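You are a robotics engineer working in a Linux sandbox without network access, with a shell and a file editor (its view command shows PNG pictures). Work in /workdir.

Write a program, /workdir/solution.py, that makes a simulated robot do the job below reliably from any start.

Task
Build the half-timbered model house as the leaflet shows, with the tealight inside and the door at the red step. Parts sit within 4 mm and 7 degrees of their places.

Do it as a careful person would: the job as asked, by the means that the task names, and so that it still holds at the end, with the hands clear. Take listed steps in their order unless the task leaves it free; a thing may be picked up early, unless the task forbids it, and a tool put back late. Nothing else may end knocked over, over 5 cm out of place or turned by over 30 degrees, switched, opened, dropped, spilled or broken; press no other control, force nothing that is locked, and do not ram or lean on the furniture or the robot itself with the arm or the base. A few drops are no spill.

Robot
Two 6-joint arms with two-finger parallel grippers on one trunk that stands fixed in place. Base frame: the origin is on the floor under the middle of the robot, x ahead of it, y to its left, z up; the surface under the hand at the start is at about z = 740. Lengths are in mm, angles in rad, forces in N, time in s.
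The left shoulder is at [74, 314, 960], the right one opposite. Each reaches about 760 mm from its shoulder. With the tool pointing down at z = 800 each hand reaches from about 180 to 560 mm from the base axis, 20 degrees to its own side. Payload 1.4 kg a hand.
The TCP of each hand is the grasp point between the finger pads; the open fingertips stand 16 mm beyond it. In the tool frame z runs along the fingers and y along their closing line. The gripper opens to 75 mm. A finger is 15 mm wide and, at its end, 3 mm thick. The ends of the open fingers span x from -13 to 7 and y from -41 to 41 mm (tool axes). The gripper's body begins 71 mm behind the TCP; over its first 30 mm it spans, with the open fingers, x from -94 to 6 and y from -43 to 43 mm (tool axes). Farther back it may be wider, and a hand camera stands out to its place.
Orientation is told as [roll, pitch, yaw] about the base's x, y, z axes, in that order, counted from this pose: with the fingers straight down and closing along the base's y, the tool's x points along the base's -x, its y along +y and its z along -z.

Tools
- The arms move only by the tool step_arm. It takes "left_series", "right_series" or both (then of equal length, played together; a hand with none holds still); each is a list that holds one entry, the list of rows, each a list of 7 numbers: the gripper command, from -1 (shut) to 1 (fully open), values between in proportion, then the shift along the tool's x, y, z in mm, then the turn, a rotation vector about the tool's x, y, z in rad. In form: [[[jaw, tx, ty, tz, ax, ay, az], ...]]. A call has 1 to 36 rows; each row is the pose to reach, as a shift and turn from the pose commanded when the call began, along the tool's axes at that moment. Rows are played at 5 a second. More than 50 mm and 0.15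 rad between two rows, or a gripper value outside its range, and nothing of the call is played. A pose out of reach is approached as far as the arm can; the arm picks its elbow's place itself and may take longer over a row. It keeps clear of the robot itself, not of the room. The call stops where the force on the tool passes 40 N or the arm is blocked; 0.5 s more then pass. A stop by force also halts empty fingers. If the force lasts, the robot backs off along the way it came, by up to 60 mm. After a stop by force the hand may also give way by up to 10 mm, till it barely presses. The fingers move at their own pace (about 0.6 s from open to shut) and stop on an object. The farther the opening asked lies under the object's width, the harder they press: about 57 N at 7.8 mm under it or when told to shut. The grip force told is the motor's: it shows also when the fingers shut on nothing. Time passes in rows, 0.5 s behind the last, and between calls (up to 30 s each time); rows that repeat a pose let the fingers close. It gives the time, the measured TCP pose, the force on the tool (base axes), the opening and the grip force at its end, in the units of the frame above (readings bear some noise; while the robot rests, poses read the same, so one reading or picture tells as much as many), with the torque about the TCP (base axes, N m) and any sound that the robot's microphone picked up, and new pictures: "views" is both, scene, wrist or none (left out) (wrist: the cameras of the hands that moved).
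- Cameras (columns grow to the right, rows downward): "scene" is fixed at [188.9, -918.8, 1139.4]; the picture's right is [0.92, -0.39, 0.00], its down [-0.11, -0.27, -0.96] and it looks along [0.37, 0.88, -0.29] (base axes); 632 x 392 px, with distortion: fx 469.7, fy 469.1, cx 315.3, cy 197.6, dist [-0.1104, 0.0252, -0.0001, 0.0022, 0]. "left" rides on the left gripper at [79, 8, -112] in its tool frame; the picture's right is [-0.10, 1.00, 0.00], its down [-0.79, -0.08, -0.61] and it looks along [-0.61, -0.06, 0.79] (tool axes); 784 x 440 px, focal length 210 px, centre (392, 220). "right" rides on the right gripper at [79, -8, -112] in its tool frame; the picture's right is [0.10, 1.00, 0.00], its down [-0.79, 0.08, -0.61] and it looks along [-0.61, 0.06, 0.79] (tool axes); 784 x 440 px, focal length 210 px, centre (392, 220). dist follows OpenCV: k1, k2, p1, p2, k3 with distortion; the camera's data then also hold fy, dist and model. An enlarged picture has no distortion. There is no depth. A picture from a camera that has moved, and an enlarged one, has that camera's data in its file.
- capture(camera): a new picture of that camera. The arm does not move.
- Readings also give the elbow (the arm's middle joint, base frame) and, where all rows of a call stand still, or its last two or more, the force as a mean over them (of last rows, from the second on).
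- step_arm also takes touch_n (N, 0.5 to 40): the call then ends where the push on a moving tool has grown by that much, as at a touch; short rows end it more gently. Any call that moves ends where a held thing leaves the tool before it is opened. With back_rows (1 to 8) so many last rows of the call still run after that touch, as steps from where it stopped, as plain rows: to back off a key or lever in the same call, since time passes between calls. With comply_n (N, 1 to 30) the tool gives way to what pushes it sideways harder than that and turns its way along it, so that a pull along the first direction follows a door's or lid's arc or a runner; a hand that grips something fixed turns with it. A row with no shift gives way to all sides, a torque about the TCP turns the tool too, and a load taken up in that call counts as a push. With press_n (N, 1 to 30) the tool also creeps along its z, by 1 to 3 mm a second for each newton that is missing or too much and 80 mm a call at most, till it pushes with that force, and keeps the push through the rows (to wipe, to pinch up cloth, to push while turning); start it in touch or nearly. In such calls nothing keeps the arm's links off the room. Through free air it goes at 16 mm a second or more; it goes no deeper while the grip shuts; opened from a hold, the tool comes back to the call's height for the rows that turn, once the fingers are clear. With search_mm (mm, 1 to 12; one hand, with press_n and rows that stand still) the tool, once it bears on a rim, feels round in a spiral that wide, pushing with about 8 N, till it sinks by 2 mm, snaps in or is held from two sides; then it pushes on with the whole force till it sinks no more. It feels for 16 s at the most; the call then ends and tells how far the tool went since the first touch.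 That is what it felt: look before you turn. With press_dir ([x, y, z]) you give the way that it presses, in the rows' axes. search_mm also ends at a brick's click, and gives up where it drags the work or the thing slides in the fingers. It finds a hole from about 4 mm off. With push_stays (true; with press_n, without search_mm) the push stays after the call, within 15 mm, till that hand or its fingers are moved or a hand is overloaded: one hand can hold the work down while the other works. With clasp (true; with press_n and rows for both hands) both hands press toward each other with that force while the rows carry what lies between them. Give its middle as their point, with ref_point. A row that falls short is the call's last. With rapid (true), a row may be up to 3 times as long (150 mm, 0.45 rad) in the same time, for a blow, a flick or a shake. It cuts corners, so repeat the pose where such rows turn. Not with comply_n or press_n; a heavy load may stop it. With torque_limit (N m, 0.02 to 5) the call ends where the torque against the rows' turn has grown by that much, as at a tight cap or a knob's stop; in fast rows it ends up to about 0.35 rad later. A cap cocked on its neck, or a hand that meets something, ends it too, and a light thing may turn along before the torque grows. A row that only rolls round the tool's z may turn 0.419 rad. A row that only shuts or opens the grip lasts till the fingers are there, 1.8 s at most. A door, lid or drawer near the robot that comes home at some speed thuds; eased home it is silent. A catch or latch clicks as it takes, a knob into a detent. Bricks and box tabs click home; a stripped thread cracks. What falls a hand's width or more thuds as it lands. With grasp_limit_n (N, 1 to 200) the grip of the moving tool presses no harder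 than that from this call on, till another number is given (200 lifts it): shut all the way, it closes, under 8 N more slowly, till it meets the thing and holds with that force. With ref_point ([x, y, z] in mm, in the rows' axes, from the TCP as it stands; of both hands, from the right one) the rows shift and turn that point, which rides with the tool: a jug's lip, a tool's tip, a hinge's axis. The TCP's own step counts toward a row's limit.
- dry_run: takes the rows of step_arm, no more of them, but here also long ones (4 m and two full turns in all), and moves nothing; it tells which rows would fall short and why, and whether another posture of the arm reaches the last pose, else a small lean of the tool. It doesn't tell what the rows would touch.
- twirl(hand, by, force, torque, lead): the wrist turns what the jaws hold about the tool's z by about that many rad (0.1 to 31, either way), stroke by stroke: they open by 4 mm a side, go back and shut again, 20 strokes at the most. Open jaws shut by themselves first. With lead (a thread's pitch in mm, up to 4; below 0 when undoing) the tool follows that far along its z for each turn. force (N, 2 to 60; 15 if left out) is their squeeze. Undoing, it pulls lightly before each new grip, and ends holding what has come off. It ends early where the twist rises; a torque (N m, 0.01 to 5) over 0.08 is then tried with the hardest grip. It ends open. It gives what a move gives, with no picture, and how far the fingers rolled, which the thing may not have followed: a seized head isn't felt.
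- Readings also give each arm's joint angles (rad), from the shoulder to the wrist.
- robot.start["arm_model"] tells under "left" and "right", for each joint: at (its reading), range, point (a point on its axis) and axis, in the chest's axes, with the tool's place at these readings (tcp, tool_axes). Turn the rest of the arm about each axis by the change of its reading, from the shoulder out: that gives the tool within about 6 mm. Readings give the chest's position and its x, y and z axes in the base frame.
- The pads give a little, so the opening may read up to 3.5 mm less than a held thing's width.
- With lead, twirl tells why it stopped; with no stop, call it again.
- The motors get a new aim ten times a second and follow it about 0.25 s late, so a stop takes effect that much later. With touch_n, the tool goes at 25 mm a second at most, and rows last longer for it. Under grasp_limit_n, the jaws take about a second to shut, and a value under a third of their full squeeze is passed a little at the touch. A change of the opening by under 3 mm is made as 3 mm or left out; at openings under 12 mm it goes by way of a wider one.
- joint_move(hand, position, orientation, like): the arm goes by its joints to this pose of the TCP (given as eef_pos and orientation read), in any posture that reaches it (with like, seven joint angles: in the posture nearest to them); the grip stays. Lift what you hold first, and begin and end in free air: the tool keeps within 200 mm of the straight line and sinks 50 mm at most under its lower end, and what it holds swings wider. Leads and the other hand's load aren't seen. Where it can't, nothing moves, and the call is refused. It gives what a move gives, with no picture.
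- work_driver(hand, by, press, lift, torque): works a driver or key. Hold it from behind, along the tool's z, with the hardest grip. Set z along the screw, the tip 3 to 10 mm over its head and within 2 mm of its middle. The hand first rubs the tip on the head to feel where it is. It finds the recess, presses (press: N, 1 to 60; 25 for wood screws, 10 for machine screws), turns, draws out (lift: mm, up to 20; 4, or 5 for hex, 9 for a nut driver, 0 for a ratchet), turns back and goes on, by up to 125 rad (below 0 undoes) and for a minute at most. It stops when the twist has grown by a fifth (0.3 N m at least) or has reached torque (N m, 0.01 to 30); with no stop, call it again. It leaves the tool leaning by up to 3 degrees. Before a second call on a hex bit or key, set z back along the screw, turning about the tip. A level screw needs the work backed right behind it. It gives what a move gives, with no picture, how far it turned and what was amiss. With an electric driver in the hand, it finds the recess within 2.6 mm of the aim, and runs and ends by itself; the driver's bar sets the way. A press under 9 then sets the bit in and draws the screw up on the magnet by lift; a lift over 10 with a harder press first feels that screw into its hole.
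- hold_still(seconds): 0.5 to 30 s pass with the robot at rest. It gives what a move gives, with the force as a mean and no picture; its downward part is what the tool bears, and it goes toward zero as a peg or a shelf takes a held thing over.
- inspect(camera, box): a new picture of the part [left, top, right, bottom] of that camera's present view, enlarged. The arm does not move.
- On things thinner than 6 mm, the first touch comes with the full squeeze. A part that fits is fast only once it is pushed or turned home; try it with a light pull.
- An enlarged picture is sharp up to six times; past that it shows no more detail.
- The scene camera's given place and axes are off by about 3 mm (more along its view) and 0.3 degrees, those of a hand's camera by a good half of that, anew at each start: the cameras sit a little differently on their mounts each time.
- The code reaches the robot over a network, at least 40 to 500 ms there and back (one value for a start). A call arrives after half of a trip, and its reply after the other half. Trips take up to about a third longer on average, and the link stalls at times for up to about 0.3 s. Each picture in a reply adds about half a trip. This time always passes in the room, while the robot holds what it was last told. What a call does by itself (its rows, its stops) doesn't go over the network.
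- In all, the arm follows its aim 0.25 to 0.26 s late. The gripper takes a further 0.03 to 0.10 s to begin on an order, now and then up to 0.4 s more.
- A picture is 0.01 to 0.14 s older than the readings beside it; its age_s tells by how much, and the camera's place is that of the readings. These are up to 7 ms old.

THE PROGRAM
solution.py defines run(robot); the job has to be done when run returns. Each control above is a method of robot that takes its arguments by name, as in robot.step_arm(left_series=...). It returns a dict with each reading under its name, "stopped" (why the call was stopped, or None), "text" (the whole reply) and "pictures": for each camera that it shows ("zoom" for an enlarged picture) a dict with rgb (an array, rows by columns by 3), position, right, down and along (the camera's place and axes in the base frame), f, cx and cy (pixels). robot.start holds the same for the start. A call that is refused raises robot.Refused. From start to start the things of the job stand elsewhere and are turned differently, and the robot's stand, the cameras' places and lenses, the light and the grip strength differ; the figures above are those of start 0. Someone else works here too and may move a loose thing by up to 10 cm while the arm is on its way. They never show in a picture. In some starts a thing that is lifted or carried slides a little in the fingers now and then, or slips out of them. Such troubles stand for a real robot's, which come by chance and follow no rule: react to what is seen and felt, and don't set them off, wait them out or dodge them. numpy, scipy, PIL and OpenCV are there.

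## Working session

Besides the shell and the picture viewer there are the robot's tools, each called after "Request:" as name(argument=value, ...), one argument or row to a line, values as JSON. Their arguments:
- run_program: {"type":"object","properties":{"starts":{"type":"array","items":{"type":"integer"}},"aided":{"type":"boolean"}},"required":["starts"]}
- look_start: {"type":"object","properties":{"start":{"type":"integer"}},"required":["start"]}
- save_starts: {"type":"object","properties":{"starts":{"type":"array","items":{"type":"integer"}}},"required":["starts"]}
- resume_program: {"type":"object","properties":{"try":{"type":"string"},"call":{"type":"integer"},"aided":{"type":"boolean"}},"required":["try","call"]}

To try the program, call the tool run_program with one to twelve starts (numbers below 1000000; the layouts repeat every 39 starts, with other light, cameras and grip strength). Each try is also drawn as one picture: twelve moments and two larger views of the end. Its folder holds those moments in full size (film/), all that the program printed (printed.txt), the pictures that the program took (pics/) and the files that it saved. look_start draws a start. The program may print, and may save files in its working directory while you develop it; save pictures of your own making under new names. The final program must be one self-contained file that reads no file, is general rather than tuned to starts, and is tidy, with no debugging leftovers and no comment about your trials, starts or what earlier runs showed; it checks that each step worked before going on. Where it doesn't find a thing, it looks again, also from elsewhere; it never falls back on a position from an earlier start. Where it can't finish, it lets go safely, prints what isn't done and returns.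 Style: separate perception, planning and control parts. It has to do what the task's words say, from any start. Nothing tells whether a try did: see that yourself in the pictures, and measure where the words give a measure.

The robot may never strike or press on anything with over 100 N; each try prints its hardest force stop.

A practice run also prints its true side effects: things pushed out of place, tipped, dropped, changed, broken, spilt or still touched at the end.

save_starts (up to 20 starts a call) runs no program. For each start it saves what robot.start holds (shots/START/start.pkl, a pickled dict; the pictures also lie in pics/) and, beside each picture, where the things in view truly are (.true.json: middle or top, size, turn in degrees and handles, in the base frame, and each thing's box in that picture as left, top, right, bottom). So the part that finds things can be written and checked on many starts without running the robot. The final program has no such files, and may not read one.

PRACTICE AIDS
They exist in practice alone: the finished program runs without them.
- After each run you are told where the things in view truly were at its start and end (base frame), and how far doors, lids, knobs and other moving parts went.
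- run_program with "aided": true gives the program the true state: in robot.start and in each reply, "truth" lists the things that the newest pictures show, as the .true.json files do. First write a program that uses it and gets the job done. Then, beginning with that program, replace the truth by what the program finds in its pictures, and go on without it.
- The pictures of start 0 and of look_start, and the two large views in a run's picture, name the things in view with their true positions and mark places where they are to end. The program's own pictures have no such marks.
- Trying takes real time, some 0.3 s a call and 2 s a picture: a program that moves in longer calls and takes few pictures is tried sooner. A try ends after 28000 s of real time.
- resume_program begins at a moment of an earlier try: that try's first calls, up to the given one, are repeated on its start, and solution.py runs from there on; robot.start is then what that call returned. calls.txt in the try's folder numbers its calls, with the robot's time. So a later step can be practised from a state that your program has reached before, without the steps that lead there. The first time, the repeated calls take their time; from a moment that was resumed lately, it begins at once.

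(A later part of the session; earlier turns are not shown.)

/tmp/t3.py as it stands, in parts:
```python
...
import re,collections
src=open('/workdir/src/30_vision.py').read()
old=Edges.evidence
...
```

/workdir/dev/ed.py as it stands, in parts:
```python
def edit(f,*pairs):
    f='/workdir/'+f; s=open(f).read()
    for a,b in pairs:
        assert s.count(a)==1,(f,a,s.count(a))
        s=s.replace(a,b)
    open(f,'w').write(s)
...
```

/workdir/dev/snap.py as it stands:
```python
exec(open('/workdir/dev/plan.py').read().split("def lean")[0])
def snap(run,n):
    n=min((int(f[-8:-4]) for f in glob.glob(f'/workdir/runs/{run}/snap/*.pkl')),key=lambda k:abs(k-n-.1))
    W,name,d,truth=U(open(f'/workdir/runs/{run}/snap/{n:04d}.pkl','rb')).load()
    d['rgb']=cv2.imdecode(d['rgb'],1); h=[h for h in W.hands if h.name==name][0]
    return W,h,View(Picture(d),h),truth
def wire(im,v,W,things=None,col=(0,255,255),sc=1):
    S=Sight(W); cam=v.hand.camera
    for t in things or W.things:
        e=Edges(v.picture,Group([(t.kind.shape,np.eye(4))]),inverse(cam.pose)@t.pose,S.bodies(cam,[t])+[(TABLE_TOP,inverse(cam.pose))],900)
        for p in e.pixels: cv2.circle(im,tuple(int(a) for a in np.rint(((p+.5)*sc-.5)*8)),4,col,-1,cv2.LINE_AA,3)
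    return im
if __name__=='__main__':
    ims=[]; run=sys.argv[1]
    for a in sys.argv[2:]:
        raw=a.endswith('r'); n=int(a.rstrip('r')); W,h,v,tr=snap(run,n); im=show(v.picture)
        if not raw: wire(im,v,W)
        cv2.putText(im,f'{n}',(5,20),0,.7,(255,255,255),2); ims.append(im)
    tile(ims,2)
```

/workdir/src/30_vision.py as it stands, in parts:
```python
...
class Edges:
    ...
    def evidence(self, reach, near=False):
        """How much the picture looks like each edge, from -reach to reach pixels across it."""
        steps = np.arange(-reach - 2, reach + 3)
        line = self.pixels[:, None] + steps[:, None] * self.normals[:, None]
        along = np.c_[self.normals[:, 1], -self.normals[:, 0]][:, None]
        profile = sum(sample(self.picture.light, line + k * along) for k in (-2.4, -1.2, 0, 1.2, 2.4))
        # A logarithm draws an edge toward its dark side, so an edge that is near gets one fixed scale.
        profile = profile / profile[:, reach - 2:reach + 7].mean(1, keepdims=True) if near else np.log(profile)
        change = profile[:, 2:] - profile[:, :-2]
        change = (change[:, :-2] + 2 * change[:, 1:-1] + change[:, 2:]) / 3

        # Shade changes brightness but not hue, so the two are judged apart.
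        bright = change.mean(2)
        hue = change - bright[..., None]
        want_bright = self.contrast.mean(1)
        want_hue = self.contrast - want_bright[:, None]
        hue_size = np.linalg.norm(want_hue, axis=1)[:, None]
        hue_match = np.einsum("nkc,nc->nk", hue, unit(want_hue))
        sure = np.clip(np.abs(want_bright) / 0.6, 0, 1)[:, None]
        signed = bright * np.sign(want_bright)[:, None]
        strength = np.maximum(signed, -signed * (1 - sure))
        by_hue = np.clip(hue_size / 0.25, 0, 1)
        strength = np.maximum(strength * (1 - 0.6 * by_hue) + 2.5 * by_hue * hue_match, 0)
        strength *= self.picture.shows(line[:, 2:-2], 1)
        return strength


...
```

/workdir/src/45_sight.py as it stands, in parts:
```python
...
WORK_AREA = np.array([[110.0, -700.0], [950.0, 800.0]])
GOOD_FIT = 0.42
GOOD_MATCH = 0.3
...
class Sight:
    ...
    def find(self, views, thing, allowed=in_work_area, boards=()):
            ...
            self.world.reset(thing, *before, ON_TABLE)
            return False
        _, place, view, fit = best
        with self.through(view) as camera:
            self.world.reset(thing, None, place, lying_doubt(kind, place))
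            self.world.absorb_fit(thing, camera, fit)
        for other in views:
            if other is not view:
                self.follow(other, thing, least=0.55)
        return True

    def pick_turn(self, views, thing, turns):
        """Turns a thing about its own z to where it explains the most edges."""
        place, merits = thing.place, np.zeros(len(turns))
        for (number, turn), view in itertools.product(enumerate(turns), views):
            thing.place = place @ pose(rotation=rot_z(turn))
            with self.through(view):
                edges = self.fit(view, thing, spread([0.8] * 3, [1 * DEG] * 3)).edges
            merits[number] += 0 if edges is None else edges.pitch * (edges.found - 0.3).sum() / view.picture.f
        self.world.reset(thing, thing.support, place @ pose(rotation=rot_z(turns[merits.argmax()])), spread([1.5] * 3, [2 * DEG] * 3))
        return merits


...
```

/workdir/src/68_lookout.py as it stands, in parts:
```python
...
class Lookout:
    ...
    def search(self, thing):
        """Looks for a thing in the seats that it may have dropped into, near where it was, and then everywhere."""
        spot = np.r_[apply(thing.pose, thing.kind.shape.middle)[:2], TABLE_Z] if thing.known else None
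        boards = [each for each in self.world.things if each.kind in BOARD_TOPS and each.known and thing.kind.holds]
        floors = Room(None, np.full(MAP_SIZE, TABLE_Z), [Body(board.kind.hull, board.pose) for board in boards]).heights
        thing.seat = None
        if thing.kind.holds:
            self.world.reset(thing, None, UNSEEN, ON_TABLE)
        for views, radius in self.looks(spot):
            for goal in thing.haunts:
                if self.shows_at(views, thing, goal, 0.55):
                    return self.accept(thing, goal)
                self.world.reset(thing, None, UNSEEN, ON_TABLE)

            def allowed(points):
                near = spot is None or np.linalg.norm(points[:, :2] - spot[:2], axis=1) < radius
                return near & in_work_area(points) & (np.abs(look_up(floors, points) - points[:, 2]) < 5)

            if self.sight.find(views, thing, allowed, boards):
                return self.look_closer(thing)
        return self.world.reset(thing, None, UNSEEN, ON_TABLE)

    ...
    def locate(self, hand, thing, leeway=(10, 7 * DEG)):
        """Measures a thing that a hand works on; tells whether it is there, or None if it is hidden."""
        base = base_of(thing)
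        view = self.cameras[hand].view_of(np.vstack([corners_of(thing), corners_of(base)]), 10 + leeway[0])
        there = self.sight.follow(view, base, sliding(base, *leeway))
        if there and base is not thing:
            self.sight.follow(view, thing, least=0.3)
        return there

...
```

```bash
cd /workdir && cat src/70_skills.py src/80_job.py; cat /tmp/t1.py; cat dev/surv.py
```

```text
# ======================================================================
# Control: shoving a thing, taking a part, and setting it into its place
# ======================================================================

GENTLE_GRIP, FULL_GRIP = 15, 200
DABS = 15
DAB_DEPTH = 3.8
MOST_TRIM = np.array([2.5, 2.5, 0.03])


class Insertion:
    """Lowers a held part into its seat, dabbing until it finds the way in."""

    def __init__(self, crew, hand, thing, goal):
        self.world, self.arm, self.thing, self.goal = crew.world, crew.arms[hand], thing, goal
        self.way_in = np.r_[ENTRY_SHIFTS.get(thing.kind, (0, 0)), 0.0] if goal.final else np.zeros(3)
        self.aside, self.trim = self.way_in, np.zeros(3)  # in x, y and yaw: where it aims, and what the arm needs on top
        self.lag = 2.3  # so far the part stays over its command on the way down
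        self.misses, self.rng = 0, crew.rng

    @property
    def offset(self):
        return inverse(self.world.seat_pose(self.thing.kind, self.goal)) @ self.thing.pose

    @property
    def height(self):
        return self.offset[2, 3]

    @property
    def foot(self):
        return apply(self.thing.place, (0, 0, self.thing.kind.hull.low[2]))

    def tool_at(self, height):
        x, y, yaw = self.aside + self.trim
        return self.world.seat_pose(self.thing.kind, self.goal) @ flat_pose(x, y, height, yaw) @ inverse(self.thing.place)

    def hover(self, height, **options):
        self.arm.settle(self.tool_at(height), self.foot, **options)

    def lower(self, heights, force=0.0):
        forces = np.outer(np.linspace(0, force, len(heights)), -self.goal.pose[:3, 2])
        self.arm.press([self.tool_at(height - self.lag) for height in heights], forces, self.foot)
        self.world.loosen(self.thing, between_pads(self.thing, 0.3, 0.4 * DEG))
        for touched in self.world.carriers(self.thing.kind):
            self.world.loosen(touched, spread(0.15, 0.15, 0, 0.15 * DEG, 0.15 * DEG, 0.1 * DEG))
        if self.goal.support is not None:
            self.world.loosen(self.goal.support, sliding(self.goal.support, 0.2, 0.1 * DEG))

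    def is_past(self, rim):
        return self.height < rim - 1.3

    def aim_anew(self, rim):
        """Learns from a dab that met the rim, and aims a little elsewhere."""
        self.misses += 1
        miss = np.r_[self.offset[:2, 3], yaw_of(self.offset)] - self.aside
        self.trim = np.clip(self.trim - 0.4 * np.clip(miss, -MOST_TRIM, MOST_TRIM), -MOST_TRIM, MOST_TRIM)
        self.aside = self.way_in + self.rng.uniform(-1, 1, 3) * (1, 1, 0.008) * min(0.3 * (self.misses - 1), 2.2)
        self.lag = min(self.lag + 0.7 * max(self.height - rim - 0.8, 0), 5.5)

    def dab(self, rim):
        """Comes down lightly on a rim; tells whether the part went past it."""
        top, bottom = np.clip(self.height, rim, rim + 2) + 3 + self.lag, max(rim - DAB_DEPTH, -1.0)
        self.lower(np.r_[top, top, top, np.linspace(top, bottom, 9)[1:], bottom, bottom])
        return self.is_past(rim)

    def sink(self):
        """Follows the guides down; tells whether the part is near enough home to be let go."""
        stride, force = 5.0, 0.0
        while self.height > 1.5 and force < 4:
            before = self.height
            self.lower(np.linspace(before, max(before - stride, -1.0), 7)[1:], force)
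            if self.height < before - min(0.3 * stride, 0.5 * before):
                stride = 16.0
            elif self.height > self.goal.depth - 3:
                return False
            else:
                stride, force = 5.0, force + 1.5
        if self.height > min(0.35 * self.goal.depth + 0.6, 7):
            return False
        self.aside = self.aside - 1.2 * self.way_in
        self.lower(np.linspace(self.height, -1.0, 6), 0.7)
        return True


class Builder:
    def __init__(self, crew, lookout):
        self.crew, self.lookout, self.world, self.arms = crew, lookout, crew.world, crew.arms
        self.gripped = 0.0  # the opening at which the fingers last met a part

    def check_place(self, hand, thing, must_show):
        before = thing.pose
        there = self.lookout.locate(hand, thing)
        if there is False or must_show and not there:
            raise Missing(base_of(thing))
        distance, angle = offset_between(thing.kind, thing.pose, before)
        if distance > 14 or angle > 10 * DEG:
            raise Trouble(f"the {base_of(thing).kind.name} stands elsewhere now")

    def reach_for(self, hand, thing, station, approach):
        """Brings the tool to a pose that is given in a thing's frame."""
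        arm, way = self.arms[hand], approach.corners[-1]
        self.crew.step_aside(self.crew.other(hand))
        self.crew.go_to(hand, joints_for(shifted(thing.pose @ station, way), hand.side), approach.opening)
        self.check_place(hand, thing, True)
        above = shifted(thing.pose @ station, way)
        with self.crew.way_out(hand, above):
            arm.glide(above, shifted(thing.pose @ station, unit(way) * 6))
            self.check_place(hand, thing, False)
            arm.settle(thing.pose @ station, within=2.0, tries=2)

    def shove(self, shove):
        """Pushes a thing over the table with the shut fingers, and looks where it has got to."""
        hand, thing, arm = shove.hand, shove.thing, self.arms[shove.hand]
        self.reach_for(hand, thing, shifted(shove.tools[0], 5 * UP), shove.approach)
        first = thing.pose
        tools = first @ shove.tools
        with contextlib.suppress(Trouble):
            arm.push(tools, shove.tip, 0.6 * thing.kind.weight, min(0.6 * thing.kind.weight, 1.5))
        arm.relax()
        start, end, tip = (apply(tool, shove.tip) for tool in (tools[0], tools[-1], hand.pose))
        share = np.clip((tip - start) @ (end - start) / ((end - start) @ (end - start)), 0, 1.3)
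        self.world.reset(thing, None, first @ blend(np.eye(4), shove.path[-1], share), sliding(thing, 4, 4 * DEG) + FLAT)
        apart = shifted(hand.pose, 3 * UP + SHOVE_GAP * unit((tools[-2] - tools[-1])[:3, 3]))
        arm.glide(apart, shifted(apart, shove.retreat.corners[-1]))
        if not self.lookout.locate(hand, thing, (12, 14 * DEG)):
            self.lookout.search(thing)
        if gap(thing.pose, first)[0] < 0.2 * gap(shove.path[-1], np.eye(4))[0]:
            thing.futile.add((hand, shove.contact))

    def take(self, thing, taking):
        """Grips a part and lifts it into free air."""
        hand, arm = taking.hand, self.arms[taking.hand]
        thing.haunts, thing.fumbles = [Goal(thing.support, thing.place, guided_depth(thing))] * (thing.support is not None), 0
        self.reach_for(hand, thing, taking.station, taking.approach)
        arm.set_jaw(0, grasp_limit_n=GENTLE_GRIP if thing.kind is TEALIGHT else FULL_GRIP)
        if not max(taking.width - 5.5, 1.0) < hand.opening < taking.width + 3:
            arm.set_jaw(taking.approach.opening)
            arm.glide(shifted(hand.pose, taking.approach.corners[-1]))
            self.world.loosen(base_of(thing), sliding(base_of(thing), 4, 4 * DEG))
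            raise Missing(thing)
        if thing.support is not None:
            self.world.loosen(thing.support, sliding(thing.support, 1.0, 0.5 * DEG))
        self.world.hand_over(thing, hand)
        self.centre_in_hand(thing, taking)
        self.gripped = hand.opening
        lift = [shifted(hand.pose, corner) for corner in taking.lift.corners]
        with self.crew.way_out(hand, lift[-1]):
            arm.glide(*lift)
        self.check_grip(hand)

    def centre_in_hand(self, thing, taking):
        """The closing fingers have centred the part and set it square between them."""
        slack = gap(taking.grip, taking.station)[1] > 1e-3
        if slack:
            thing.place = inverse(taking.grip) @ taking.station @ thing.place
        self.world.loosen(thing, between_pads(thing, 2.5 if slack else 0.7, (4 if slack else 1) * DEG, 5, 5 * DEG))
        information = np.linalg.inv(between_pads(thing, 300, 3, 0.3, 0.5 * DEG))
        self.world.absorb(thing, taking.hand, inverse(taking.grip), information)

    def has_grip(self, hand):
        return max(self.gripped - 5.0, 1.0) < hand.opening < self.gripped + 5.0

    def check_grip(self, hand):
        if not self.has_grip(hand):
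            raise Trouble(f"the {self.crew.held(hand).kind.name} has left the fingers")

    def set_down(self, thing, setting):
        """Carries a held part to its goal and lets it go there."""
        hand, goal, arm = setting.hand, setting.goal, self.arms[setting.hand]
        thing.haunts, thing.fumbles = [goal] * (goal.support is not None) + thing.haunts[-1:], thing.fumbles + 1
        self.crew.step_aside(self.crew.other(hand))
        self.crew.go_to(hand, joints_for(shifted(goal.pose @ inverse(thing.place), setting.entry.corners[-1]), hand.side))
        self.check_grip(hand)
        if goal.final:
            self.crew.post_watcher(hand, thing, setting)
        self.lookout.sight_work(hand, thing, goal, False)
        if np.any(np.greater(gap(inverse(thing.place), setting.grip), (9, 7 * DEG))):
            raise Trouble(f"the {thing.kind.name} has shifted in the fingers")
        with self.crew.way_out(hand, *(shifted(goal.pose @ inverse(thing.place), corner) for corner in setting.entry.corners)):
            self.insert(hand, thing, goal, setting.entry)
        arm.relax()
        arm.set_jaw(setting.retreat.opening)
        self.world.hand_over(thing, goal.support)
        arm.glide(shifted(hand.pose, setting.retreat.corners[-1]))
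        if goal.support is None:
            place = flat_pose(*thing.pose[:2, 3], goal.pose[2, 3], yaw_of(thing.pose))
            self.world.reset(thing, None, place, sliding(thing, 2, 2 * DEG) + FLAT)
        else:
            self.lookout.confirm(hand, thing, goal)

    def insert(self, hand, thing, goal, entry):
        insertion, rims = Insertion(self.crew, hand, thing, goal), [goal.depth]
        if goal.depth > 50 and np.hypot(*np.subtract(*entry.corners)[:2]) < 1:
            rims = [*PEG_TOPS, goal.depth]
        elif goal.depth > 50:
            self.arms[hand].settle(shifted(insertion.tool_at(0), entry.corners[-1]), insertion.foot, 1.5)
        insertion.hover(rims[0] + 2 * ENTRY_GAP, tries=1)
        if goal.support is None:
            return insertion.lower(np.linspace(4, -1.0, 7), 0.5)
        missed = None
        for _ in range(DABS + len(rims)):
            self.lookout.sight_work(hand, thing, goal, True)
            self.check_grip(hand)
            if missed is not None:
                insertion.aim_anew(missed)
            rim = next((each for each in rims if not insertion.is_past(each)), goal.depth)
            missed = None if insertion.dab(rim) else rim
            if missed is None and rim == goal.depth:
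                if insertion.sink():
                    return
                missed = rim
                if insertion.height < rim - 6:
                    self.arms[hand].glide(insertion.tool_at(rim + ENTRY_GAP))
        raise Trouble(f"the {thing.kind.name} doesn't go into its place")
# ======================================================================
# The job: the leaflet's steps in their order, and what to do when one goes wrong
# ======================================================================

MOST_SITE_STEPS = 16
MOST_STEPS, MOST_SETBACKS = 30, 10  # for one part


class Job:
    def __init__(self, robot):
        self.crew = Crew(robot)
        self.world, self.planner = self.crew.world, self.crew.planner
        self.lookout = Lookout(self.crew)
        self.builder = Builder(self.crew, self.lookout)
        self.plinth, self.setbacks = self.world.things[0], 0
        self.goals = [(kind, Goal(self.plinth, place, kind.depth, True)) for step in LEAFLET for kind, place in step]

    def open_goals(self):
        filled = [(thing.kind, thing.seat.place) for thing in self.world.things if thing.built]
        return [(kind, goal) for kind, goal in self.goals
                if not any(other is kind and gap(place, goal.place)[0] < 1 for other, place in filled)]

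    def attempt(self, step, *arguments):
        """Does a step; after trouble, finds out where things are."""
        lost = None
        try:
            return step(*arguments)
        except Trouble as trouble:
            print(f"Setback: {trouble}.")
            self.setbacks += 1
            if isinstance(trouble, Missing):
                lost = trouble.thing
        for hand in self.world.hands:
            if self.crew.held(hand) and not self.builder.has_grip(hand):
                lost = self.crew.held(hand)
        return lost and self.attempt(self.lookout.search, lost)

    def carry_out(self, move):
        if isinstance(move, Shove):
            self.builder.shove(move)
        else:
            self.builder.take(move.thing, move.taking)
            self.builder.set_down(move.thing, move.setting)

    def put_away(self, goals=()):
        """Sets down a part that is still in a hand: at one of the goals, or else on a rest. Tells whether there was one."""
        for hand in self.world.hands:
            if thing := self.crew.held(hand):
                standing = self.planner.standing()
                choices = [[each for kind, goal in goals if kind is thing.kind for each in goal.variants(kind)],
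                           self.planner.rests_for(thing, standing), self.planner.table_rests(thing.kind, standing)]
                settings = (self.planner.setting_for(hand, thing, each) for each in choices[np.clip(thing.fumbles - 2, 0, 2):])
                if not (setting := next(filter(None, settings), None)):
                    raise Trouble(f"there is no way to set the {thing.kind.name} down")
                self.builder.set_down(thing, setting)
                return True
        return False

    def bring_plinth_nearer(self):
        """Does the next move toward a site where the arms reach the whole house; tells whether it is there."""
        if not self.plinth.known:
            raise Missing(self.plinth)
        if self.put_away():
            return False
        move, site = plan_site(self.planner, self.plinth)
        self.crew.choose_waiting(site)
        if move:
            self.carry_out(move)
        return move is None

    def advance(self, kind, goals):
        """Does the next move toward having a part of this kind built in."""
        if self.put_away([(kind, goal) for goal in goals]):
            return
        things = [thing for thing in self.world.things if thing.kind is kind and not thing.built]
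        for thing in [self.plinth] + things:
            if not thing.known:
                raise Missing(base_of(thing))
        if not (move := plan_move(self.planner, things, goals)):
            raise Trouble(f"there is no way to build the {kind.name} in")
        self.carry_out(move)

    def build(self):
        for _ in range(MOST_SITE_STEPS):
            if self.attempt(self.bring_plinth_nearer):
                break
        steps, least = 0, np.inf
        while left := self.open_goals():
            if len(left) < least:
                steps, self.setbacks, least = 0, 0, len(left)
            if steps >= MOST_STEPS or self.setbacks >= MOST_SETBACKS:
                break
            kind, steps = left[0][0], steps + 1
            self.attempt(self.advance, kind, [goal for each, goal in left if each is kind])

    def finish(self):
        for _ in range(4):
            self.attempt(self.put_away)
        for hand in self.world.hands:
            self.attempt(self.crew.step_aside, hand)
        left = self.open_goals()
        print("Not built in: " + ", ".join(kind.name for kind, _ in left) + "." if left else "The house is built.")


def run(robot):
    cv2.setNumThreads(1)
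    job = Job(robot)
    job.lookout.survey()
    job.build()
    job.finish()
exec(open('/workdir/dev/snap.py').read().split("if __name__")[0])
import re,copy
for run in ['017_start18','017_start19','017_start28','017_start37','017_start16','017_start38']:
    L=open(f'/workdir/runs/{run}/trace.txt').read().split('\n')
    takes=[int(re.search(r' c(\d+)',l)[1]) for l in L if 'TAKE corner' in l][:3]
    ns=sorted(int(f[-8:-4]) for f in glob.glob(f'/workdir/runs/{run}/snap/*.pkl'))
    for n in takes:
        m=min(k for k in ns if k>n); W,h,v,tr=snap(run,m); S=Sight(W); out=[]
        rack=[t for t in W.things if t.kind is POST_RACK][0]; S.follow(v,rack,sliding(rack,10,.1))
        for t in W.riders(rack):
            if t.kind is CORNER_POST:
                p=t.place; me=S.pick_turn([v],t,np.arange(4)*np.pi/2); t.place=p; out.append((me[0]-me[1:].max()).round(2))
        fp=[]
        for t in W.things:
            if t.built and t.kind is CORNER_POST:
                free=[pl for k,pl in RACKED[POST_RACK] if all(gap(r.place,pl)[0]>9 for r in W.riders(rack))]
                for pl in free[:1]:
                    W.reset(t,rack,pl,SEATED); a=S.fit(v,t); b=S.fit(v,t,W.doubt(t,h.camera)+ASTRAY); fp.append((round(a.quality,2),round(b.quality,2),a.count))
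                break
        print(run,m,'zoom %.1f'%(v.picture.f/210),'dist %.0f'%gap(h.camera.pose,rack.pose)[0],np.array(out),'false',fp)
exec(open('/workdir/dev/new.py').read())
def load(s,run='010'):
    L=pickle.load(open(f'/workdir/runs/{run}_start{s}/log.pkl','rb'))
    W=World(); H={n:W.add_hand(n) for n in('left','right')}; V=[]
    for l in L:
        if l['kind']!='pic' or l['tag']!='zoom': continue
        h=H[l['side']]; T=pose(l['p'],l['R']); W.take_readings(h,joints_for(T,h.side),l['w'])
        v=View(Picture(l['pic']),h); V.append(v)
        if h.camera is None: h.camera=W.add_camera(h,inverse(T)@v.picture.told,spread([2]*3,[.2*DEG]*3))
    return W,V
def survey(W,V,verbose=False):
    S=Sight(W); out=[]
    for kind in (PLINTH,PANEL_RACK,POST_RACK,FRAME,ROOF,ROOF,GABLE,GABLE,RIDGE,CHIMNEY,TEALIGHT):
        t=W.add_thing(kind,None,pose((0,0,-5000)),ON_TABLE)
        for k,pl in RACKED.get(kind,[]): W.add_thing(k,t,pl,spread([.3]*3,[1*DEG]*3))
        t0=time.time(); ok=S.find(V,t); out.append((t,ok,time.time()-t0))
    return S,out
if __name__=='__main__':
  ims=[]; stats=[]
  for s in map(int,sys.argv[1:]):
    W,V=load(s); S,out=survey(W,V); txt=''
    for t,ok,dt in out:
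        best=0
        for v in V:
            with S.through(v): f=S.fit(v,t) if ok else None
            if f and f.quality>best and f.count>40: best=f.quality
        p=t.pose; txt+=f' {t.kind.name[:6]} {p[0,3]:.0f},{p[1,3]:.0f},{yaw_of(p)/DEG:.0f} q{best:.2f}|' if ok else f' **{t.kind.name} MISSING|'
    print(s,txt,f'{sum(o[2] for o in out):.1f}s')
    row=[]
    for v in V:
        im=show(v.picture)
        with S.through(v) as cam:
            for t,ok,dt in out:
                if ok: draw(im,Edges(v.picture,W.group(t),inverse(cam.pose)@t.pose,S.bodies(cam,[t]+W.riders(t))))
            px=np.random.default_rng(0).integers(0,[784,440],(40000,2))
            cs=[cast_scene(S.bodies(cam),v.picture.rays(px+d))[1] for d in((0,0),(1.5,0),(-1.5,0),(0,1.5),(0,-1.5))]
            k=(np.array(cs)==cs[0]).all(0)&(cs[0]>HAND)
            stats.append(np.c_[cs[0][k],tints_of(v.picture.logs[px[k,1],px[k,0]])-v.hand.tint])
        row.append(im[::-1,::-1])
    ims+=[row[2],row[3],row[0],row[1]]
  tile(ims[:8],2); A=np.vstack(stats)
  for c,n in enumerate(COLOURS):
    a=A[A[:,0]==c,1:]
    if len(a): print(n,len(a),np.median(a,0),(np.percentile(a,90,0)-np.percentile(a,10,0))/2.56)
```

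```bash
cd /workdir && cat dev/ed.py && python3 - <<'E'
exec(open('dev/ed.py').read())
edit('src/30_vision.py',("signed = bright * np.sign(want_bright)[:, None]","signed = bright * np.where(want_bright < 0, -1, 1)[:, None]"))
edit('src/45_sight.py',("GOOD_FIT = 0.42","POOR_FIT, GOOD_FIT, SURE_FIT = 0.4, 0.5, 0.62"),("least=0.55","least=SURE_FIT"))
edit('src/68_lookout.py',("goal, 0.55)","goal, SURE_FIT)"),("least=0.3)","least=POOR_FIT)"))
E
grep -n "_FIT" src/*.py; cat /tmp/t3.py; (time python3 dev/surv.py 0 1 2 3 4 5 > /tmp/sa.txt) 2>&1 | grep real &  python3 dev/surv.py 6 7 8 9 10 11 > /tmp/sb.txt; wait; grep -h '|' /tmp/sa.txt /tmp/sb.txt
```

```text
def edit(f,*pairs):
    f='/workdir/'+f; s=open(f).read()
    for a,b in pairs:
        assert s.count(a)==1,(f,a,s.count(a))
        s=s.replace(a,b)
    open(f,'w').write(s)
def swap(f,start,end,new):
    """replaces from the line holding start up to (not including) the line holding end"""
    f='/workdir/'+f; s=open(f).read(); assert s.count(start)==1,(start,s.count(start)); i=s.rfind('\n',0,s.index(start))+1
    j=len(s) if end is None else s.rfind('\n',0,s.index(end,i+len(start)))+1
    open(f,'w').write(s[:i]+new+s[j:])
src/45_sight.py:6:POOR_FIT, GOOD_FIT, SURE_FIT = 0.4, 0.5, 0.62
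src/45_sight.py:58:    def follow(self, view, thing, leeway=None, least=GOOD_FIT, margin=0.07):
src/45_sight.py:114:                if fit.quality > GOOD_FIT and score + fit.quality > best[0]:
src/45_sight.py:125:                self.follow(other, thing, least=SURE_FIT)
src/68_lookout.py:106:                if self.shows_at(views, thing, goal, SURE_FIT):
src/68_lookout.py:136:            self.sight.follow(view, thing, least=POOR_FIT)
src/68_lookout.py:162:    def shows_at(self, views, thing, goal, least=GOOD_FIT):
exec(open('/workdir/dev/snap.py').read().split("if __name__")[0])
import re,collections
src=open('/workdir/src/30_vision.py').read()
old=Edges.evidence
ns=dict(globals()); exec(src.replace("np.sign(want_bright)[:, None]","np.where(want_bright < 0, -1, 1)[:, None]"),ns); new=ns['Edges'].evidence
R=collections.defaultdict(list); rng=np.random.default_rng(0)
for run in sys.argv[1:]:
    fs=sorted(int(f[-8:-4]) for f in glob.glob(f'/workdir/runs/{run}/snap/*.pkl'))
    for n in rng.permutation(fs[8:])[:70]:
        W,h,v,tr=snap(run,n); S=Sight(W); P=W.things[0]
        held=[t for t in W.things if t.support in W.hands]
        if not held: continue
        t=held[0]; Edges.evidence=old
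        if not S.follow(v,P): continue
        res=[]
        for ev in (old,new):
            Edges.evidence=ev; f=S.fit(v,t); res.append(f)
        if min(f.count for f in res)<30: continue
        a,b=res; d=apply(inverse(a.place)@b.place,t.kind.shape.middle)-t.kind.shape.middle
        p=t.place; fq=[]
        t.place=shifted(p,unit(rng.normal(size=3))*25)
        for ev in (old,new): Edges.evidence=ev; fq.append(S.fit(v,t,spread([3]*3,[5*DEG]*3)).quality)
        t.place=p
        R[t.kind.name,t.support is h].append([a.quality,b.quality,np.linalg.norm(d),*fq])
for k in sorted(R):
    r=np.array(R[k]); print(f'{k[0]:14s}own' if k[1] else f'{k[0]:14s}oth',len(r),'true min/med',r[:,0].min().round(2),np.median(r[:,0]).round(2),'->',r[:,1].min().round(2),np.median(r[:,1]).round(2),'shift med/max',np.median(r[:,2]).round(2),r[:,2].max().round(2),'false med/max',np.median(r[:,3]).round(2),r[:,3].max().round(2),'->',np.median(r[:,4]).round(2),r[:,4].max().round(2))
real	0m53.958s
0  plinth 399,57,152 q0.86| panel  465,305,-100 q0.89| post r 407,479,2 q0.80| timber 451,-177,-105 q0.96| roof h 634,368,-90 q0.93| roof h 606,-206,-90 q0.92| gable 421,-349,-56 q0.88| gable 721,-411,91 q0.87| ridge  637,69,69 q0.94| chimne 642,-71,72 q0.89| tealig 659,225,6 q0.89| 7.9s
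1  plinth 471,73,-84 q0.79| panel  415,313,-95 q0.90| post r 414,502,-1 q0.85| timber 272,-121,-6 q0.89| roof h 564,-203,-88 q0.92| roof h 626,330,-64 q0.97| gable 392,-313,90 q0.94| gable 756,-351,67 q0.88| ridge  588,81,-92 q0.91| chimne 669,-49,53 q0.89| tealig 678,79,-117 q0.89| 4.9s
2  plinth 448,60,-31 q0.79| panel  501,313,-86 q0.83| post r 490,491,-3 q0.82| timber 475,-201,54 q0.96| roof h 673,352,-90 q0.91| roof h 637,-171,-90 q0.91| gable 728,-450,171 q0.89| gable 434,-399,-105 q0.82| ridge  678,60,84 q0.88| chimne 509,-509,142 q0.90| tealig 649,209,-4 q0.87| 6.4s
3  plinth 419,7,-84 q0.83| panel  496,241,-92 q0.80| post r 321,375,-16 q0.79| timber 417,-214,-146 q0.89| roof h 609,-251,-85 q0.92| roof h 713,316,-158 q0.91| gable 389,-388,136 q0.88| gable 756,-401,78 q0.95| ridge  585,-26,-84 q0.89| chimne 673,-37,74 q0.87| tealig 669,76,57 q0.90| 4.4s
4  plinth 460,-27,-86 q0.76| panel  524,202,-89 q0.83| post r 353,311,-9 q0.82| timber 485,-271,-72 q0.90| roof h 719,311,87 q0.94| roof h 627,-288,89 q0.90| gable 714,-364,177 q0.87| gable 314,-503,-26 q0.89| ridge  627,-40,-73 q0.92| chimne 306,-177,-105 q0.92| tealig 640,147,-0 q0.91| 4.4s
5  plinth 356,14,72 q0.81| panel  491,260,-91 q0.85| post r 322,424,-11 q0.78| timber 344,-254,-14 q0.83| roof h 611,-219,-83 q0.93| roof h 627,287,-94 q0.91| gable 655,-476,-84 q0.83| gable 447,-385,87 q0.83| ridge  614,-37,17 q0.90| chimne 511,-243,81 q0.89| tealig 503,75,-33 q0.89| 5.4s
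6  plinth 438,18,-95 q0.79| panel  483,265,-88 q0.80| post r 378,443,-5 q0.82| timber 307,-186,-172 q0.89| roof h 523,-288,-90 q0.92| roof h 708,298,-110 q0.90| gable 741,-408,151 q0.87| gable 357,-369,25 q0.87| ridge  554,-50,94 q0.95| chimne 536,-533,129 q0.87| tealig 685,1,-29 q0.87| 5.6s
7  plinth 435,-88,26 q0.77| panel  505,145,-93 q0.80| post r 392,343,-9 q0.75| timber 314,-321,61 q0.78| roof h 532,-380,-90 q0.88| roof h 635,220,-89 q0.90| gable 352,-538,161 q0.89| gable 618,-369,-171 q0.89| ridge  605,-113,87 q0.91| chimne 441,-265,26 q0.90| tealig 667,-29,-23 q0.85| 4.2s
8  plinth 379,-24,16 q0.83| panel  473,209,-85 q0.85| post r 461,398,-15 q0.79| timber 364,-273,23 q0.96| roof h 538,-263,-84 q0.92| roof h 629,242,-82 q0.90| gable 363,-522,146 q0.89| gable 367,-402,-101 q0.86| ridge  581,17,97 q0.94| chimne 578,-465,-83 q0.86| tealig 647,-3,-177 q0.89| 4.7s
9  plinth 434,122,-9 q0.83| panel  488,345,-85 q0.83| post r 440,534,-14 q0.82| timber 442,-172,99 q0.94| roof h 696,391,88 q0.94| roof h 642,-137,-83 q0.95| gable 542,-392,171 q0.89| gable 732,-113,178 q0.89| ridge  706,106,-59 q0.91| chimne 596,-280,168 q0.88| tealig 664,248,-128 q0.92| 4.7s
10  plinth 463,-91,-95 q0.79| panel  407,152,-85 q0.88| post r 409,369,-34 q0.83| timber 267,-277,130 q0.76| roof h 773,180,38 q0.93| roof h 544,-303,11 q0.93| gable 511,-597,-74 q0.87| gable 489,-448,92 q0.85| ridge  587,-48,-94 q0.91| chimne 593,-397,-63 q0.86| tealig 586,175,-91 q0.90| 5.0s
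11  plinth 373,-46,108 q0.79| panel  498,207,-88 q0.81| post r 453,392,14 q0.80| timber 506,-271,90 q0.91| roof h 697,238,95 q0.92| roof h 706,-299,-91 q0.92| gable 449,-474,-55 q0.89| gable 359,-337,41 q0.85| ridge  691,-22,-78 q0.89| chimne 659,-488,-118 q0.89| tealig 521,37,-71 q0.90| 4.4s
```

```bash
cd /workdir && python3 /tmp/t1.py
```

```text
017_start18 96 zoom 3.0 dist 301 [0.12 0.18 0.   0.09] false []
017_start18 118 zoom 3.1 dist 297 [0.06 0.07 0.  ] false [(0.1, 0.11, 347)]
017_start18 146 zoom 2.0 dist 259 [0.14 0.04] false [(0.14, 0.17, 72)]
017_start19 130 zoom 3.3 dist 272 [0.42 0.08 0.1  0.12] false []
017_start19 156 zoom 2.2 dist 257 [0.08 0.19 0.09] false [(0.07, 0.14, 267)]
017_start19 184 zoom 3.0 dist 294 [0.09 0.09] false [(0.04, 0.13, 348)]
017_start28 117 zoom 2.2 dist 251 [0.19 0.12 0.14 0.29] false []
017_start28 139 zoom 2.9 dist 276 [0.07 0.   0.17] false [(0.32, 0.32, 283)]
017_start28 161 zoom 1.9 dist 248 [0.06 0.17] false [(0.38, 0.42, 149)]
017_start37 83 zoom 2.2 dist 254 [0.08 0.1  0.18 0.07] false []
017_start37 105 zoom 3.0 dist 299 [0.04 0.   0.09] false [(0.04, 0.23, 297)]
017_start37 127 zoom 2.1 dist 260 [-0.05  0.15] false [(0.09, 0.12, 294)]
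017_start16 66 zoom 3.0 dist 299 [ 0.1  -0.    0.    0.08] false []
017_start16 92 zoom 2.1 dist 276 [0.1  0.05 0.05] false [(0.16, 0.14, 260)]
017_start16 116 zoom 2.2 dist 273 [0.06 0.1 ] false [(0.09, 0.13, 245)]
017_start38 164 zoom 2.2 dist 253 [0.13 0.02 0.1  0.25] false []
017_start38 192 zoom 2.3 dist 257 [0.08 0.12 0.07] false [(0.08, 0.11, 317)]
017_start38 214 zoom 1.9 dist 251 [0.03 0.1 ] false [(0.13, 0.37, 142)]
```

```bash
cd /workdir && python3 - <<'E'
exec(open('dev/ed.py').read())
edit('src/45_sight.py',("        return merits\n",""))
E
cat src/55_plan.py
```

```text
# ======================================================================
# Planning: which hand takes a part how, and the ways to and from it
# ======================================================================

LEANS = np.r_[-70:-40:5, -40:40:10, 40:71:5] * DEG
SLACK_TURNS = np.array([-45, -30, -15, 15, 30, 45]) * DEG  # the closing fingers turn a loose part
SLACK_TILTS = np.array([-9, -6, -3, 3, 6, 9]) * DEG  # a racked part gives way in its slot
REGRASP_COST = 2.5
ENTRY_GAP = 3.0
HAND_CORNERS = np.vstack([PALM.corners, CAMERA_MOUNT.corners])


class Goal:
    """A pose for a part on a support (None: the table), which guides it over the given depth."""

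    def __init__(self, support, place, depth, final=False):
        self.support, self.place, self.depth, self.final = support, place, depth, final

    @property
    def pose(self):
        return self.place if self.support is None else self.support.pose @ self.place

    def variants(self, kind):
        return [Goal(self.support, self.place @ turn, self.depth, self.final) for turn in kind.turns]


class Grips:
    """Ways to hold a kind of part: the tool's poses in the part's frame, with widths and costs."""

    def __init__(self, kind):
        rows = [(point, angle - np.pi / 2 + flip, lean, width, cost + 0.7 * (lean / (45 * DEG)) ** 2)
                for point, angle, width, cost in kind.holds for flip in (0, np.pi) for lean in LEANS]
        self.pads, rolls, leans, self.widths, self.costs = (np.array(column, float) for column in zip(*rows))
        turns = rot_z(rolls) @ rot_y(leans) @ FINGERS_DOWN
        self.tools = pose(self.pads - PAD * turns[:, :, 2], turns)
        self.usual = (np.round(leans / DEG) % 10 == 0) & (self.costs - 0.7 * (leans / (45 * DEG)) ** 2 < 0.39)


grips_for = functools.cache(Grips)


def guided_depth(thing):
    """How far a thing has to be drawn out of where it is."""
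    if thing.support is None:
        return 0.0
    return thing.kind.depth if thing.support.kind is PLINTH else RACK_DEPTH


def posture_costs(hand, tools, margin=0.0):
    """The cost of reaching each tool pose; infinite where the arm can't."""
    q = joints_for(tools, hand.side)
    costs = np.full(q.shape[:-1], np.inf)
    near = joint_room(q) > -0.12
    q = q[near]
    room = joint_room(q - hand.error_at(q)) - margin
    costs[near] = np.where(room > 0, 1.5 * np.maximum(1 - room / 0.4, 0) ** 2 + 0.4 * (q[:, 4] - np.pi / 2) ** 2, np.inf)
    return costs


def free_height(depth):
    """About how far a part that is guided over this depth has to rise to be carried off."""
    return depth + (45 if depth > 50 else 18)


def station_costs(room, tools, ways, depth):
    """Rough costs of working at these tool poses, with a part that is guided along the ways."""
    costs = posture_costs(room.hand, shifted(tools, ways * free_height(depth)))
    near = np.isfinite(costs)
    corners = apply(tools[near], HAND_CORNERS)
    clear = (corners[..., 2] - look_up(room.heights, corners)).min(-1) > 0
    costs[near] = np.where(clear, (costs[near] + posture_costs(room.hand, tools[near])) / 2, np.inf)
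    return costs


def tightness(distance, least):
    return np.inf if distance < least else 1.5 * max(0.0, 1 - distance / NEAR) ** 2


class Leg:
    """Corners of a way from a station into free air, as shifts of the tool, and the hand's opening on it."""

    def __init__(self, cost=np.inf, corners=(), opening=FULL_OPENING):
        self.cost, self.corners, self.opening = cost, corners, opening


def empty_leg(room, part, tool, openings):
    """The best way for the open hand to a part that stands in the room, or away from it."""
    across = tool[:3, 1]
    upward = unit(UP - across * across[2])
    directions = [-tool[:3, 2]] + ([upward] if upward @ tool[:3, 2] > -0.97 else [])
    best, crowded = Leg(), room.including(part)
    for (opening, cost), direction in itertools.product(openings, directions):
        movers = hand_bodies(opening)
        way = cost < best.cost and crowded.way_to_free_air(tool, np.zeros(3), direction, cover_of(movers), 30)
        if not way:
            continue
        tools = shifted(tool, way[0][1::2])
        cost += np.linalg.norm(way[0][-1]) / 400
        cost += tightness(min(room.floor_clearance(movers[2:], tools), clearance(movers[2:], tools, crowded.bodies)), 3.5)
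        if cost < best.cost and min(room.floor_clearance(movers[:2], tools), clearance(movers[:2], tools, [part])) > 0.4:
            cost += tightness(clearance(movers[:2], tools, room.bodies), 2.0)
            if cost < best.cost:
                best = Leg(cost, [way[0][-1]], opening)
    return best


def laden_leg(room, kind, grip, width, tool, depth):
    """The best way for a hand with a part in it between free air and the part's seat."""
    held = [(kind.hull, inverse(grip))]
    movers = hand_bodies(width)
    out = (tool @ inverse(grip))[:3, 2] if depth else UP
    home = unit((arm_base(room.hand.side) - tool[:3, 3]) * [1, 1, 0])
    guided = out * (depth + ENTRY_GAP)
    for cost, direction in ((0.0, out), (0.2, unit(UP + 0.5 * home)), (0.4, unit(UP + 1.5 * home))):
        way = room.way_to_free_air(tool, guided, direction, cover_of(movers + held), 10)
        if not way:
            continue
        offsets, entry = way
        tools = shifted(tool, offsets)
        if cost and clearance(held, tools[entry + 1::2], room.bodies) < 1.2:
            continue
        cost += tightness(min(room.floor_clearance(movers[2:], tools[:1]), clearance(movers[2:], tools[::2], room.bodies)), 3.5)
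        cost += tightness(clearance(movers[:2], tools[::2], room.bodies), 2.0)
        if np.isfinite(cost):
            return Leg(cost, [guided, offsets[-1]], width)
    return Leg()


class Taking:
    """A hand takes a part: the grip that it ends with, and the tool's pose on the part as it lies."""

    def __init__(self, room, kind, place, depth, grip, station, width, cost):
        self.hand, self.grip, self.station, self.width = room.hand, grip, station, width
        tool = place @ station
        slack = gap(grip, station)[1]
        gaps = (FULL_OPENING,) if slack > 12 * DEG else (24, 14)
        self.approach = empty_leg(room, Body(kind.hull, place), tool,
                                  [(min(width + extra, FULL_OPENING), 0.6 * k) for k, extra in enumerate(gaps)])
        self.lift = laden_leg(room, kind, grip, width, tool, depth) if np.isfinite(self.approach.cost) else Leg()
        self.cost = cost + self.approach.cost + self.lift.cost


class Setting:
    """A hand sets a part down at a goal."""

    def __init__(self, room, kind, goal, grip, width, cost=0.0):
        self.hand, self.goal, self.grip = room.hand, goal, grip
        tool = goal.pose @ grip
        self.entry = laden_leg(room, kind, grip, width, tool, goal.depth)
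        openings = [(min(width + extra, FULL_OPENING), 0.4 * k) for k, extra in enumerate((18, 11))]
        self.retreat = empty_leg(room, Body(kind.hull, goal.pose), tool, openings) if np.isfinite(self.entry.cost) else Leg()
        self.cost = cost + self.entry.cost + self.retreat.cost


class Takings:
    """All ways for one hand to take a part that lies at a given pose, checked only when asked for."""

    def __init__(self, room, kind, place, depth, slack=True):
        self.room, self.kind, self.place, self.depth = room, kind, place, depth
        self.grips = grips = grips_for(kind)
        tweaks = [(np.eye(3), 0.0)]
        if slack and depth == 0:
            tweaks += [(rot_exp(place[2, :3] * angle), 1.5 + abs(angle) / (15 * DEG))
                       for angle in SLACK_TURNS if abs(angle) * len(kind.turns) < 3]
        elif slack and depth == RACK_DEPTH:
            along = np.cross(grips.tools[:, :3, 1], UP)
            tweaks += [(Rotation.from_rotvec(along * angle).as_matrix(), 0.3 + (angle / (4.5 * DEG)) ** 2) for angle in SLACK_TILTS]
        self.stations = np.array([turned_about(grips.tools, grips.pads, turn) for turn, _ in tweaks])
        self.rough = station_costs(room, place @ self.stations, place[:3, 2] if depth else UP, depth)
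        self.rough += grips.costs + np.array([cost for _, cost in tweaks])[:, None]
        self.costs = self.rough.min(0)
        self.checked = {}

    def check(self, number):
        """The best real taking with this grip; its cost replaces the rough one."""
        if number not in self.checked:
            grips = self.grips
            tries = [Taking(self.room, self.kind, self.place, self.depth, grips.tools[number], self.stations[k, number],
                            grips.widths[number], self.rough[k, number])
                     for k in np.argsort(self.rough[:, number])[:2] if np.isfinite(self.rough[k, number])]
            self.checked[number] = min(tries, key=lambda each: each.cost)
            self.costs[number] = self.checked[number].cost
        return self.checked[number]

    def least_cost(self, most=6):
        for _ in range(most):
            if np.isinf(self.costs.min()) or self.costs.argmin() in self.checked:
                break
            self.check(self.costs.argmin())
        return min((each.cost for each in self.checked.values()), default=np.inf)


class Settings:
    """All ways for one hand to set a part down at a goal, checked only when asked for."""

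    def __init__(self, room, kind, goal, wanted=slice(None)):
        self.room, self.kind, self.goals, self.grips = room, kind, goal.variants(kind), grips_for(kind)
        tools = np.array([each.pose for each in self.goals])[:, None] @ self.grips.tools[wanted]
        self.costs = np.full((len(self.goals), len(self.grips.tools)), np.inf)
        self.costs[:, wanted] = station_costs(room, tools, goal.pose[:3, 2], goal.depth)
        self.checked = {}

    def check(self, turn, number):
        if (turn, number) not in self.checked:
            self.checked[turn, number] = Setting(self.room, self.kind, self.goals[turn], self.grips.tools[number],
                                                 self.grips.widths[number], self.costs[turn, number])
            self.costs[turn, number] = self.checked[turn, number].cost
        return self.checked[turn, number]


class Transfer:
    def __init__(self, taking=None, setting=None):
        self.taking, self.setting, self.thing = taking, setting, None
        self.cost = np.inf if taking is None else taking.cost + setting.cost


def rough_cost(pairs):
    return min((takings.costs + settings.costs).min() for takings, settings in pairs)


def best_transfer(pairs, most=60, limit=np.inf):
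    """The cheapest transfer among pairs of takings and settings of the same hand."""
    best = Transfer()
    for _ in range(most):
        totals = [takings.costs + settings.costs for takings, settings in pairs]
        pick = int(np.argmin([total.min() for total in totals]))
        if totals[pick].min() >= min(best.cost - 0.5, limit):
            break
        (takings, settings), (turn, number) = pairs[pick], np.unravel_index(totals[pick].argmin(), totals[pick].shape)
        if np.isfinite(takings.check(number).cost):
            best = min(best, Transfer(takings.check(number), settings.check(turn, number)), key=lambda each: each.cost)
    return best


class Planner:
    def __init__(self, world):
        self.world, self.ground, self.rng = world, None, np.random.default_rng(0)
        self.waiting = {}  # for each hand, the joint angles at which it waits while the other works

    def standing(self, without=()):
        """The robot's stand and the things, but for some; those in a hand or lost don't count."""
        return [Body(STAND, np.eye(4))] + [Body(thing.kind.hull, thing.pose) for thing in self.world.things
                                           if thing not in without and thing.support not in self.world.hands and thing.known]

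    def loose_parts(self):
        return [thing for thing in self.world.things if thing.support is None and thing.known and thing.kind.holds]

    def free_table(self, bodies, overhang):
        """How far each cell of the map lies from these bodies, from foreign things and from the table's edge."""
        return np.minimum(distance_within(Room(None, self.ground.heights, bodies).heights <= TABLE_Z),
                          self.ground.inland + overhang)

    def room(self, hand, without=(), other_joints=()):
        """The room for one hand, without some things; the other arm waits, or stands in each of the given postures."""
        other, = (each for each in self.world.hands if each is not hand)
        bodies = self.standing(without) + [Body(PILLAR, pose(arm_base(other.side)))]
        movers = hand_bodies(FULL_OPENING) + [(thing.kind.hull, thing.place) for thing in self.world.riders(other)]
        for joints in other_joints or [self.waiting[other]]:
            points, _, tool = chain(joints, other.side)
            bodies += [Body(shape, tool @ inner) for shape, inner in movers]
            bodies += [Body(LINK_BALL, pose(centre)) for centre in link_balls(points)]
        return Room(hand, self.ground.heights, bodies)

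    def takings(self, thing):
        return [Takings(self.room(hand, [thing]), thing.kind, thing.pose, guided_depth(thing)) for hand in self.world.hands]

    @staticmethod
    def pairs(all_takings, goal):
        return [(takings, Settings(takings.room, takings.kind, goal, np.isfinite(takings.costs))) for takings in all_takings]

    def next_transfer(self, things, goals):
        """Which of the like things to move next, toward which of the goals, and how; None if there is no way."""
        takings = [self.takings(thing) for thing in things]
        pairs = [[self.pairs(each, goal) for goal in goals] for each in takings]
        rough = np.minimum([[rough_cost(each) for each in row] for row in pairs], 20)
        matched = sorted(zip(*linear_sum_assignment(rough ** 2)), key=lambda match: rough[match])
        best = Transfer()
        for i, j in matched:
            transfer = best_transfer(pairs[i][j], limit=best.cost)
            if transfer.cost < best.cost:
                best, transfer.thing = transfer, things[i]
            if best.cost < 2 * REGRASP_COST:
                return best
        for i, j in matched:
            cost, transfer = self.regrasp(things[i], takings[i], goals[j], best.cost)
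            if cost < best.cost:
                transfer.thing = things[i]
                return transfer
        return best if best.thing else None

    def rests_for(self, thing, bodies):
        """Goals at which a part can be left standing for a new grip."""
        kind = thing.kind
        racks = [(rack, place) for rack in self.world.things for racked, place in RACKED.get(rack.kind, ())
                 if np.allclose(racked.hull.high[:2], kind.hull.high[:2]) and kind.depth == racked.depth]
        if racks:
            turns = np.arange(2) * np.pi / 2 if kind.stand else [0]
            goals = [Goal(rack, place @ pose(rotation=rot_z(turn)), RACK_DEPTH) for rack, place in racks for turn in turns
                     if all(gap(rider.place, place)[0] > 15 for rider in self.world.riders(rack) if rider is not thing)]
            return goals + [Goal(each.support, each.place @ pose(rotation=rot_z(np.pi)), each.depth)
                            for each in goals if len(kind.turns) == 1]
        return self.table_rests(kind, bodies)

    def table_rests(self, kind, bodies):
        places = pose(np.c_[self.rng.uniform((200, -560), (600, 560), (3000, 2)), np.full(3000, TABLE_Z + kind.stand)],
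                      rot_z(self.rng.uniform(-np.pi, np.pi, 3000)))
        roomy = look_up(self.free_table(bodies, 10), apply(places, kind.hull.cover)).min(1) > 22
        return [Goal(None, place, 0.0) for place in places[roomy][:150]]

    def regrasp(self, thing, takings, goal, limit=np.inf):
        """The cost of reaching a goal by way of a rest, and the transfer to that rest."""
        kind = thing.kind
        for each in takings:
            for number in np.argsort(each.costs)[:25]:
                if np.isfinite(each.costs[number]) and sum(np.isfinite(t.cost) for t in each.checked.values()) < 8:
                    each.check(number)
            each.costs[[number not in each.checked for number in range(len(each.costs))]] = np.inf
        finals = [Settings(each.room, kind, goal) for each in takings]
        options = []
        for rest in self.rests_for(thing, self.standing([thing])):
            first = self.pairs(takings, rest)
            if rough_cost(first) < limit:
                second = [(Takings(each.room, kind, rest.pose, rest.depth, False), each) for each in finals]
                options.append((rough_cost(first) + rough_cost(second) + REGRASP_COST, first, second))
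        best = limit, Transfer()
        for rough, first, second in sorted(options, key=lambda option: option[0])[:12]:
            if rough > best[0] - 1.5:
                break
            there = best_transfer(first, 12)
            cost = there.cost + REGRASP_COST + (best_transfer(second, 20).cost if there.cost < best[0] else 0)
            if cost < best[0]:
                best = cost, there
        return best

    def clearing(self, thing, kept_free):
        """A transfer that takes a part off some room that is needed, to where it is easy to take again."""
        takings = self.takings(thing)
        later = [each.room.including(kept_free[-1]) for each in takings]
        options = [self.pairs(takings, rest) for rest in self.rests_for(thing, self.standing([thing]) + kept_free)]
        best = Transfer()
        for pairs in sorted(options, key=rough_cost)[:12]:
            transfer = best_transfer(pairs, 12)
            if transfer.cost < best.cost:
                transfer.cost += min(Takings(room, thing.kind, transfer.setting.goal.pose, 0.0, False).least_cost() for room in later)
                best = min(best, transfer, key=lambda each: each.cost)
        best.thing = thing
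        return best if np.isfinite(best.cost) else None

    def setting_for(self, hand, thing, goals):
        """The best way to set down a held thing as it now sits in the fingers."""
        room, grip = self.room(hand), inverse(thing.place)
        costs = [station_costs(room, (goal.pose @ grip)[None], goal.pose[:3, 2], goal.depth)[0] for goal in goals]
        tries = [Setting(room, thing.kind, goals[k], grip, hand.opening, costs[k])
                 for k in np.argsort(costs)[:8] if np.isfinite(costs[k])]
        return min((each for each in tries if np.isfinite(each.cost)), key=lambda each: each.cost, default=None)
```

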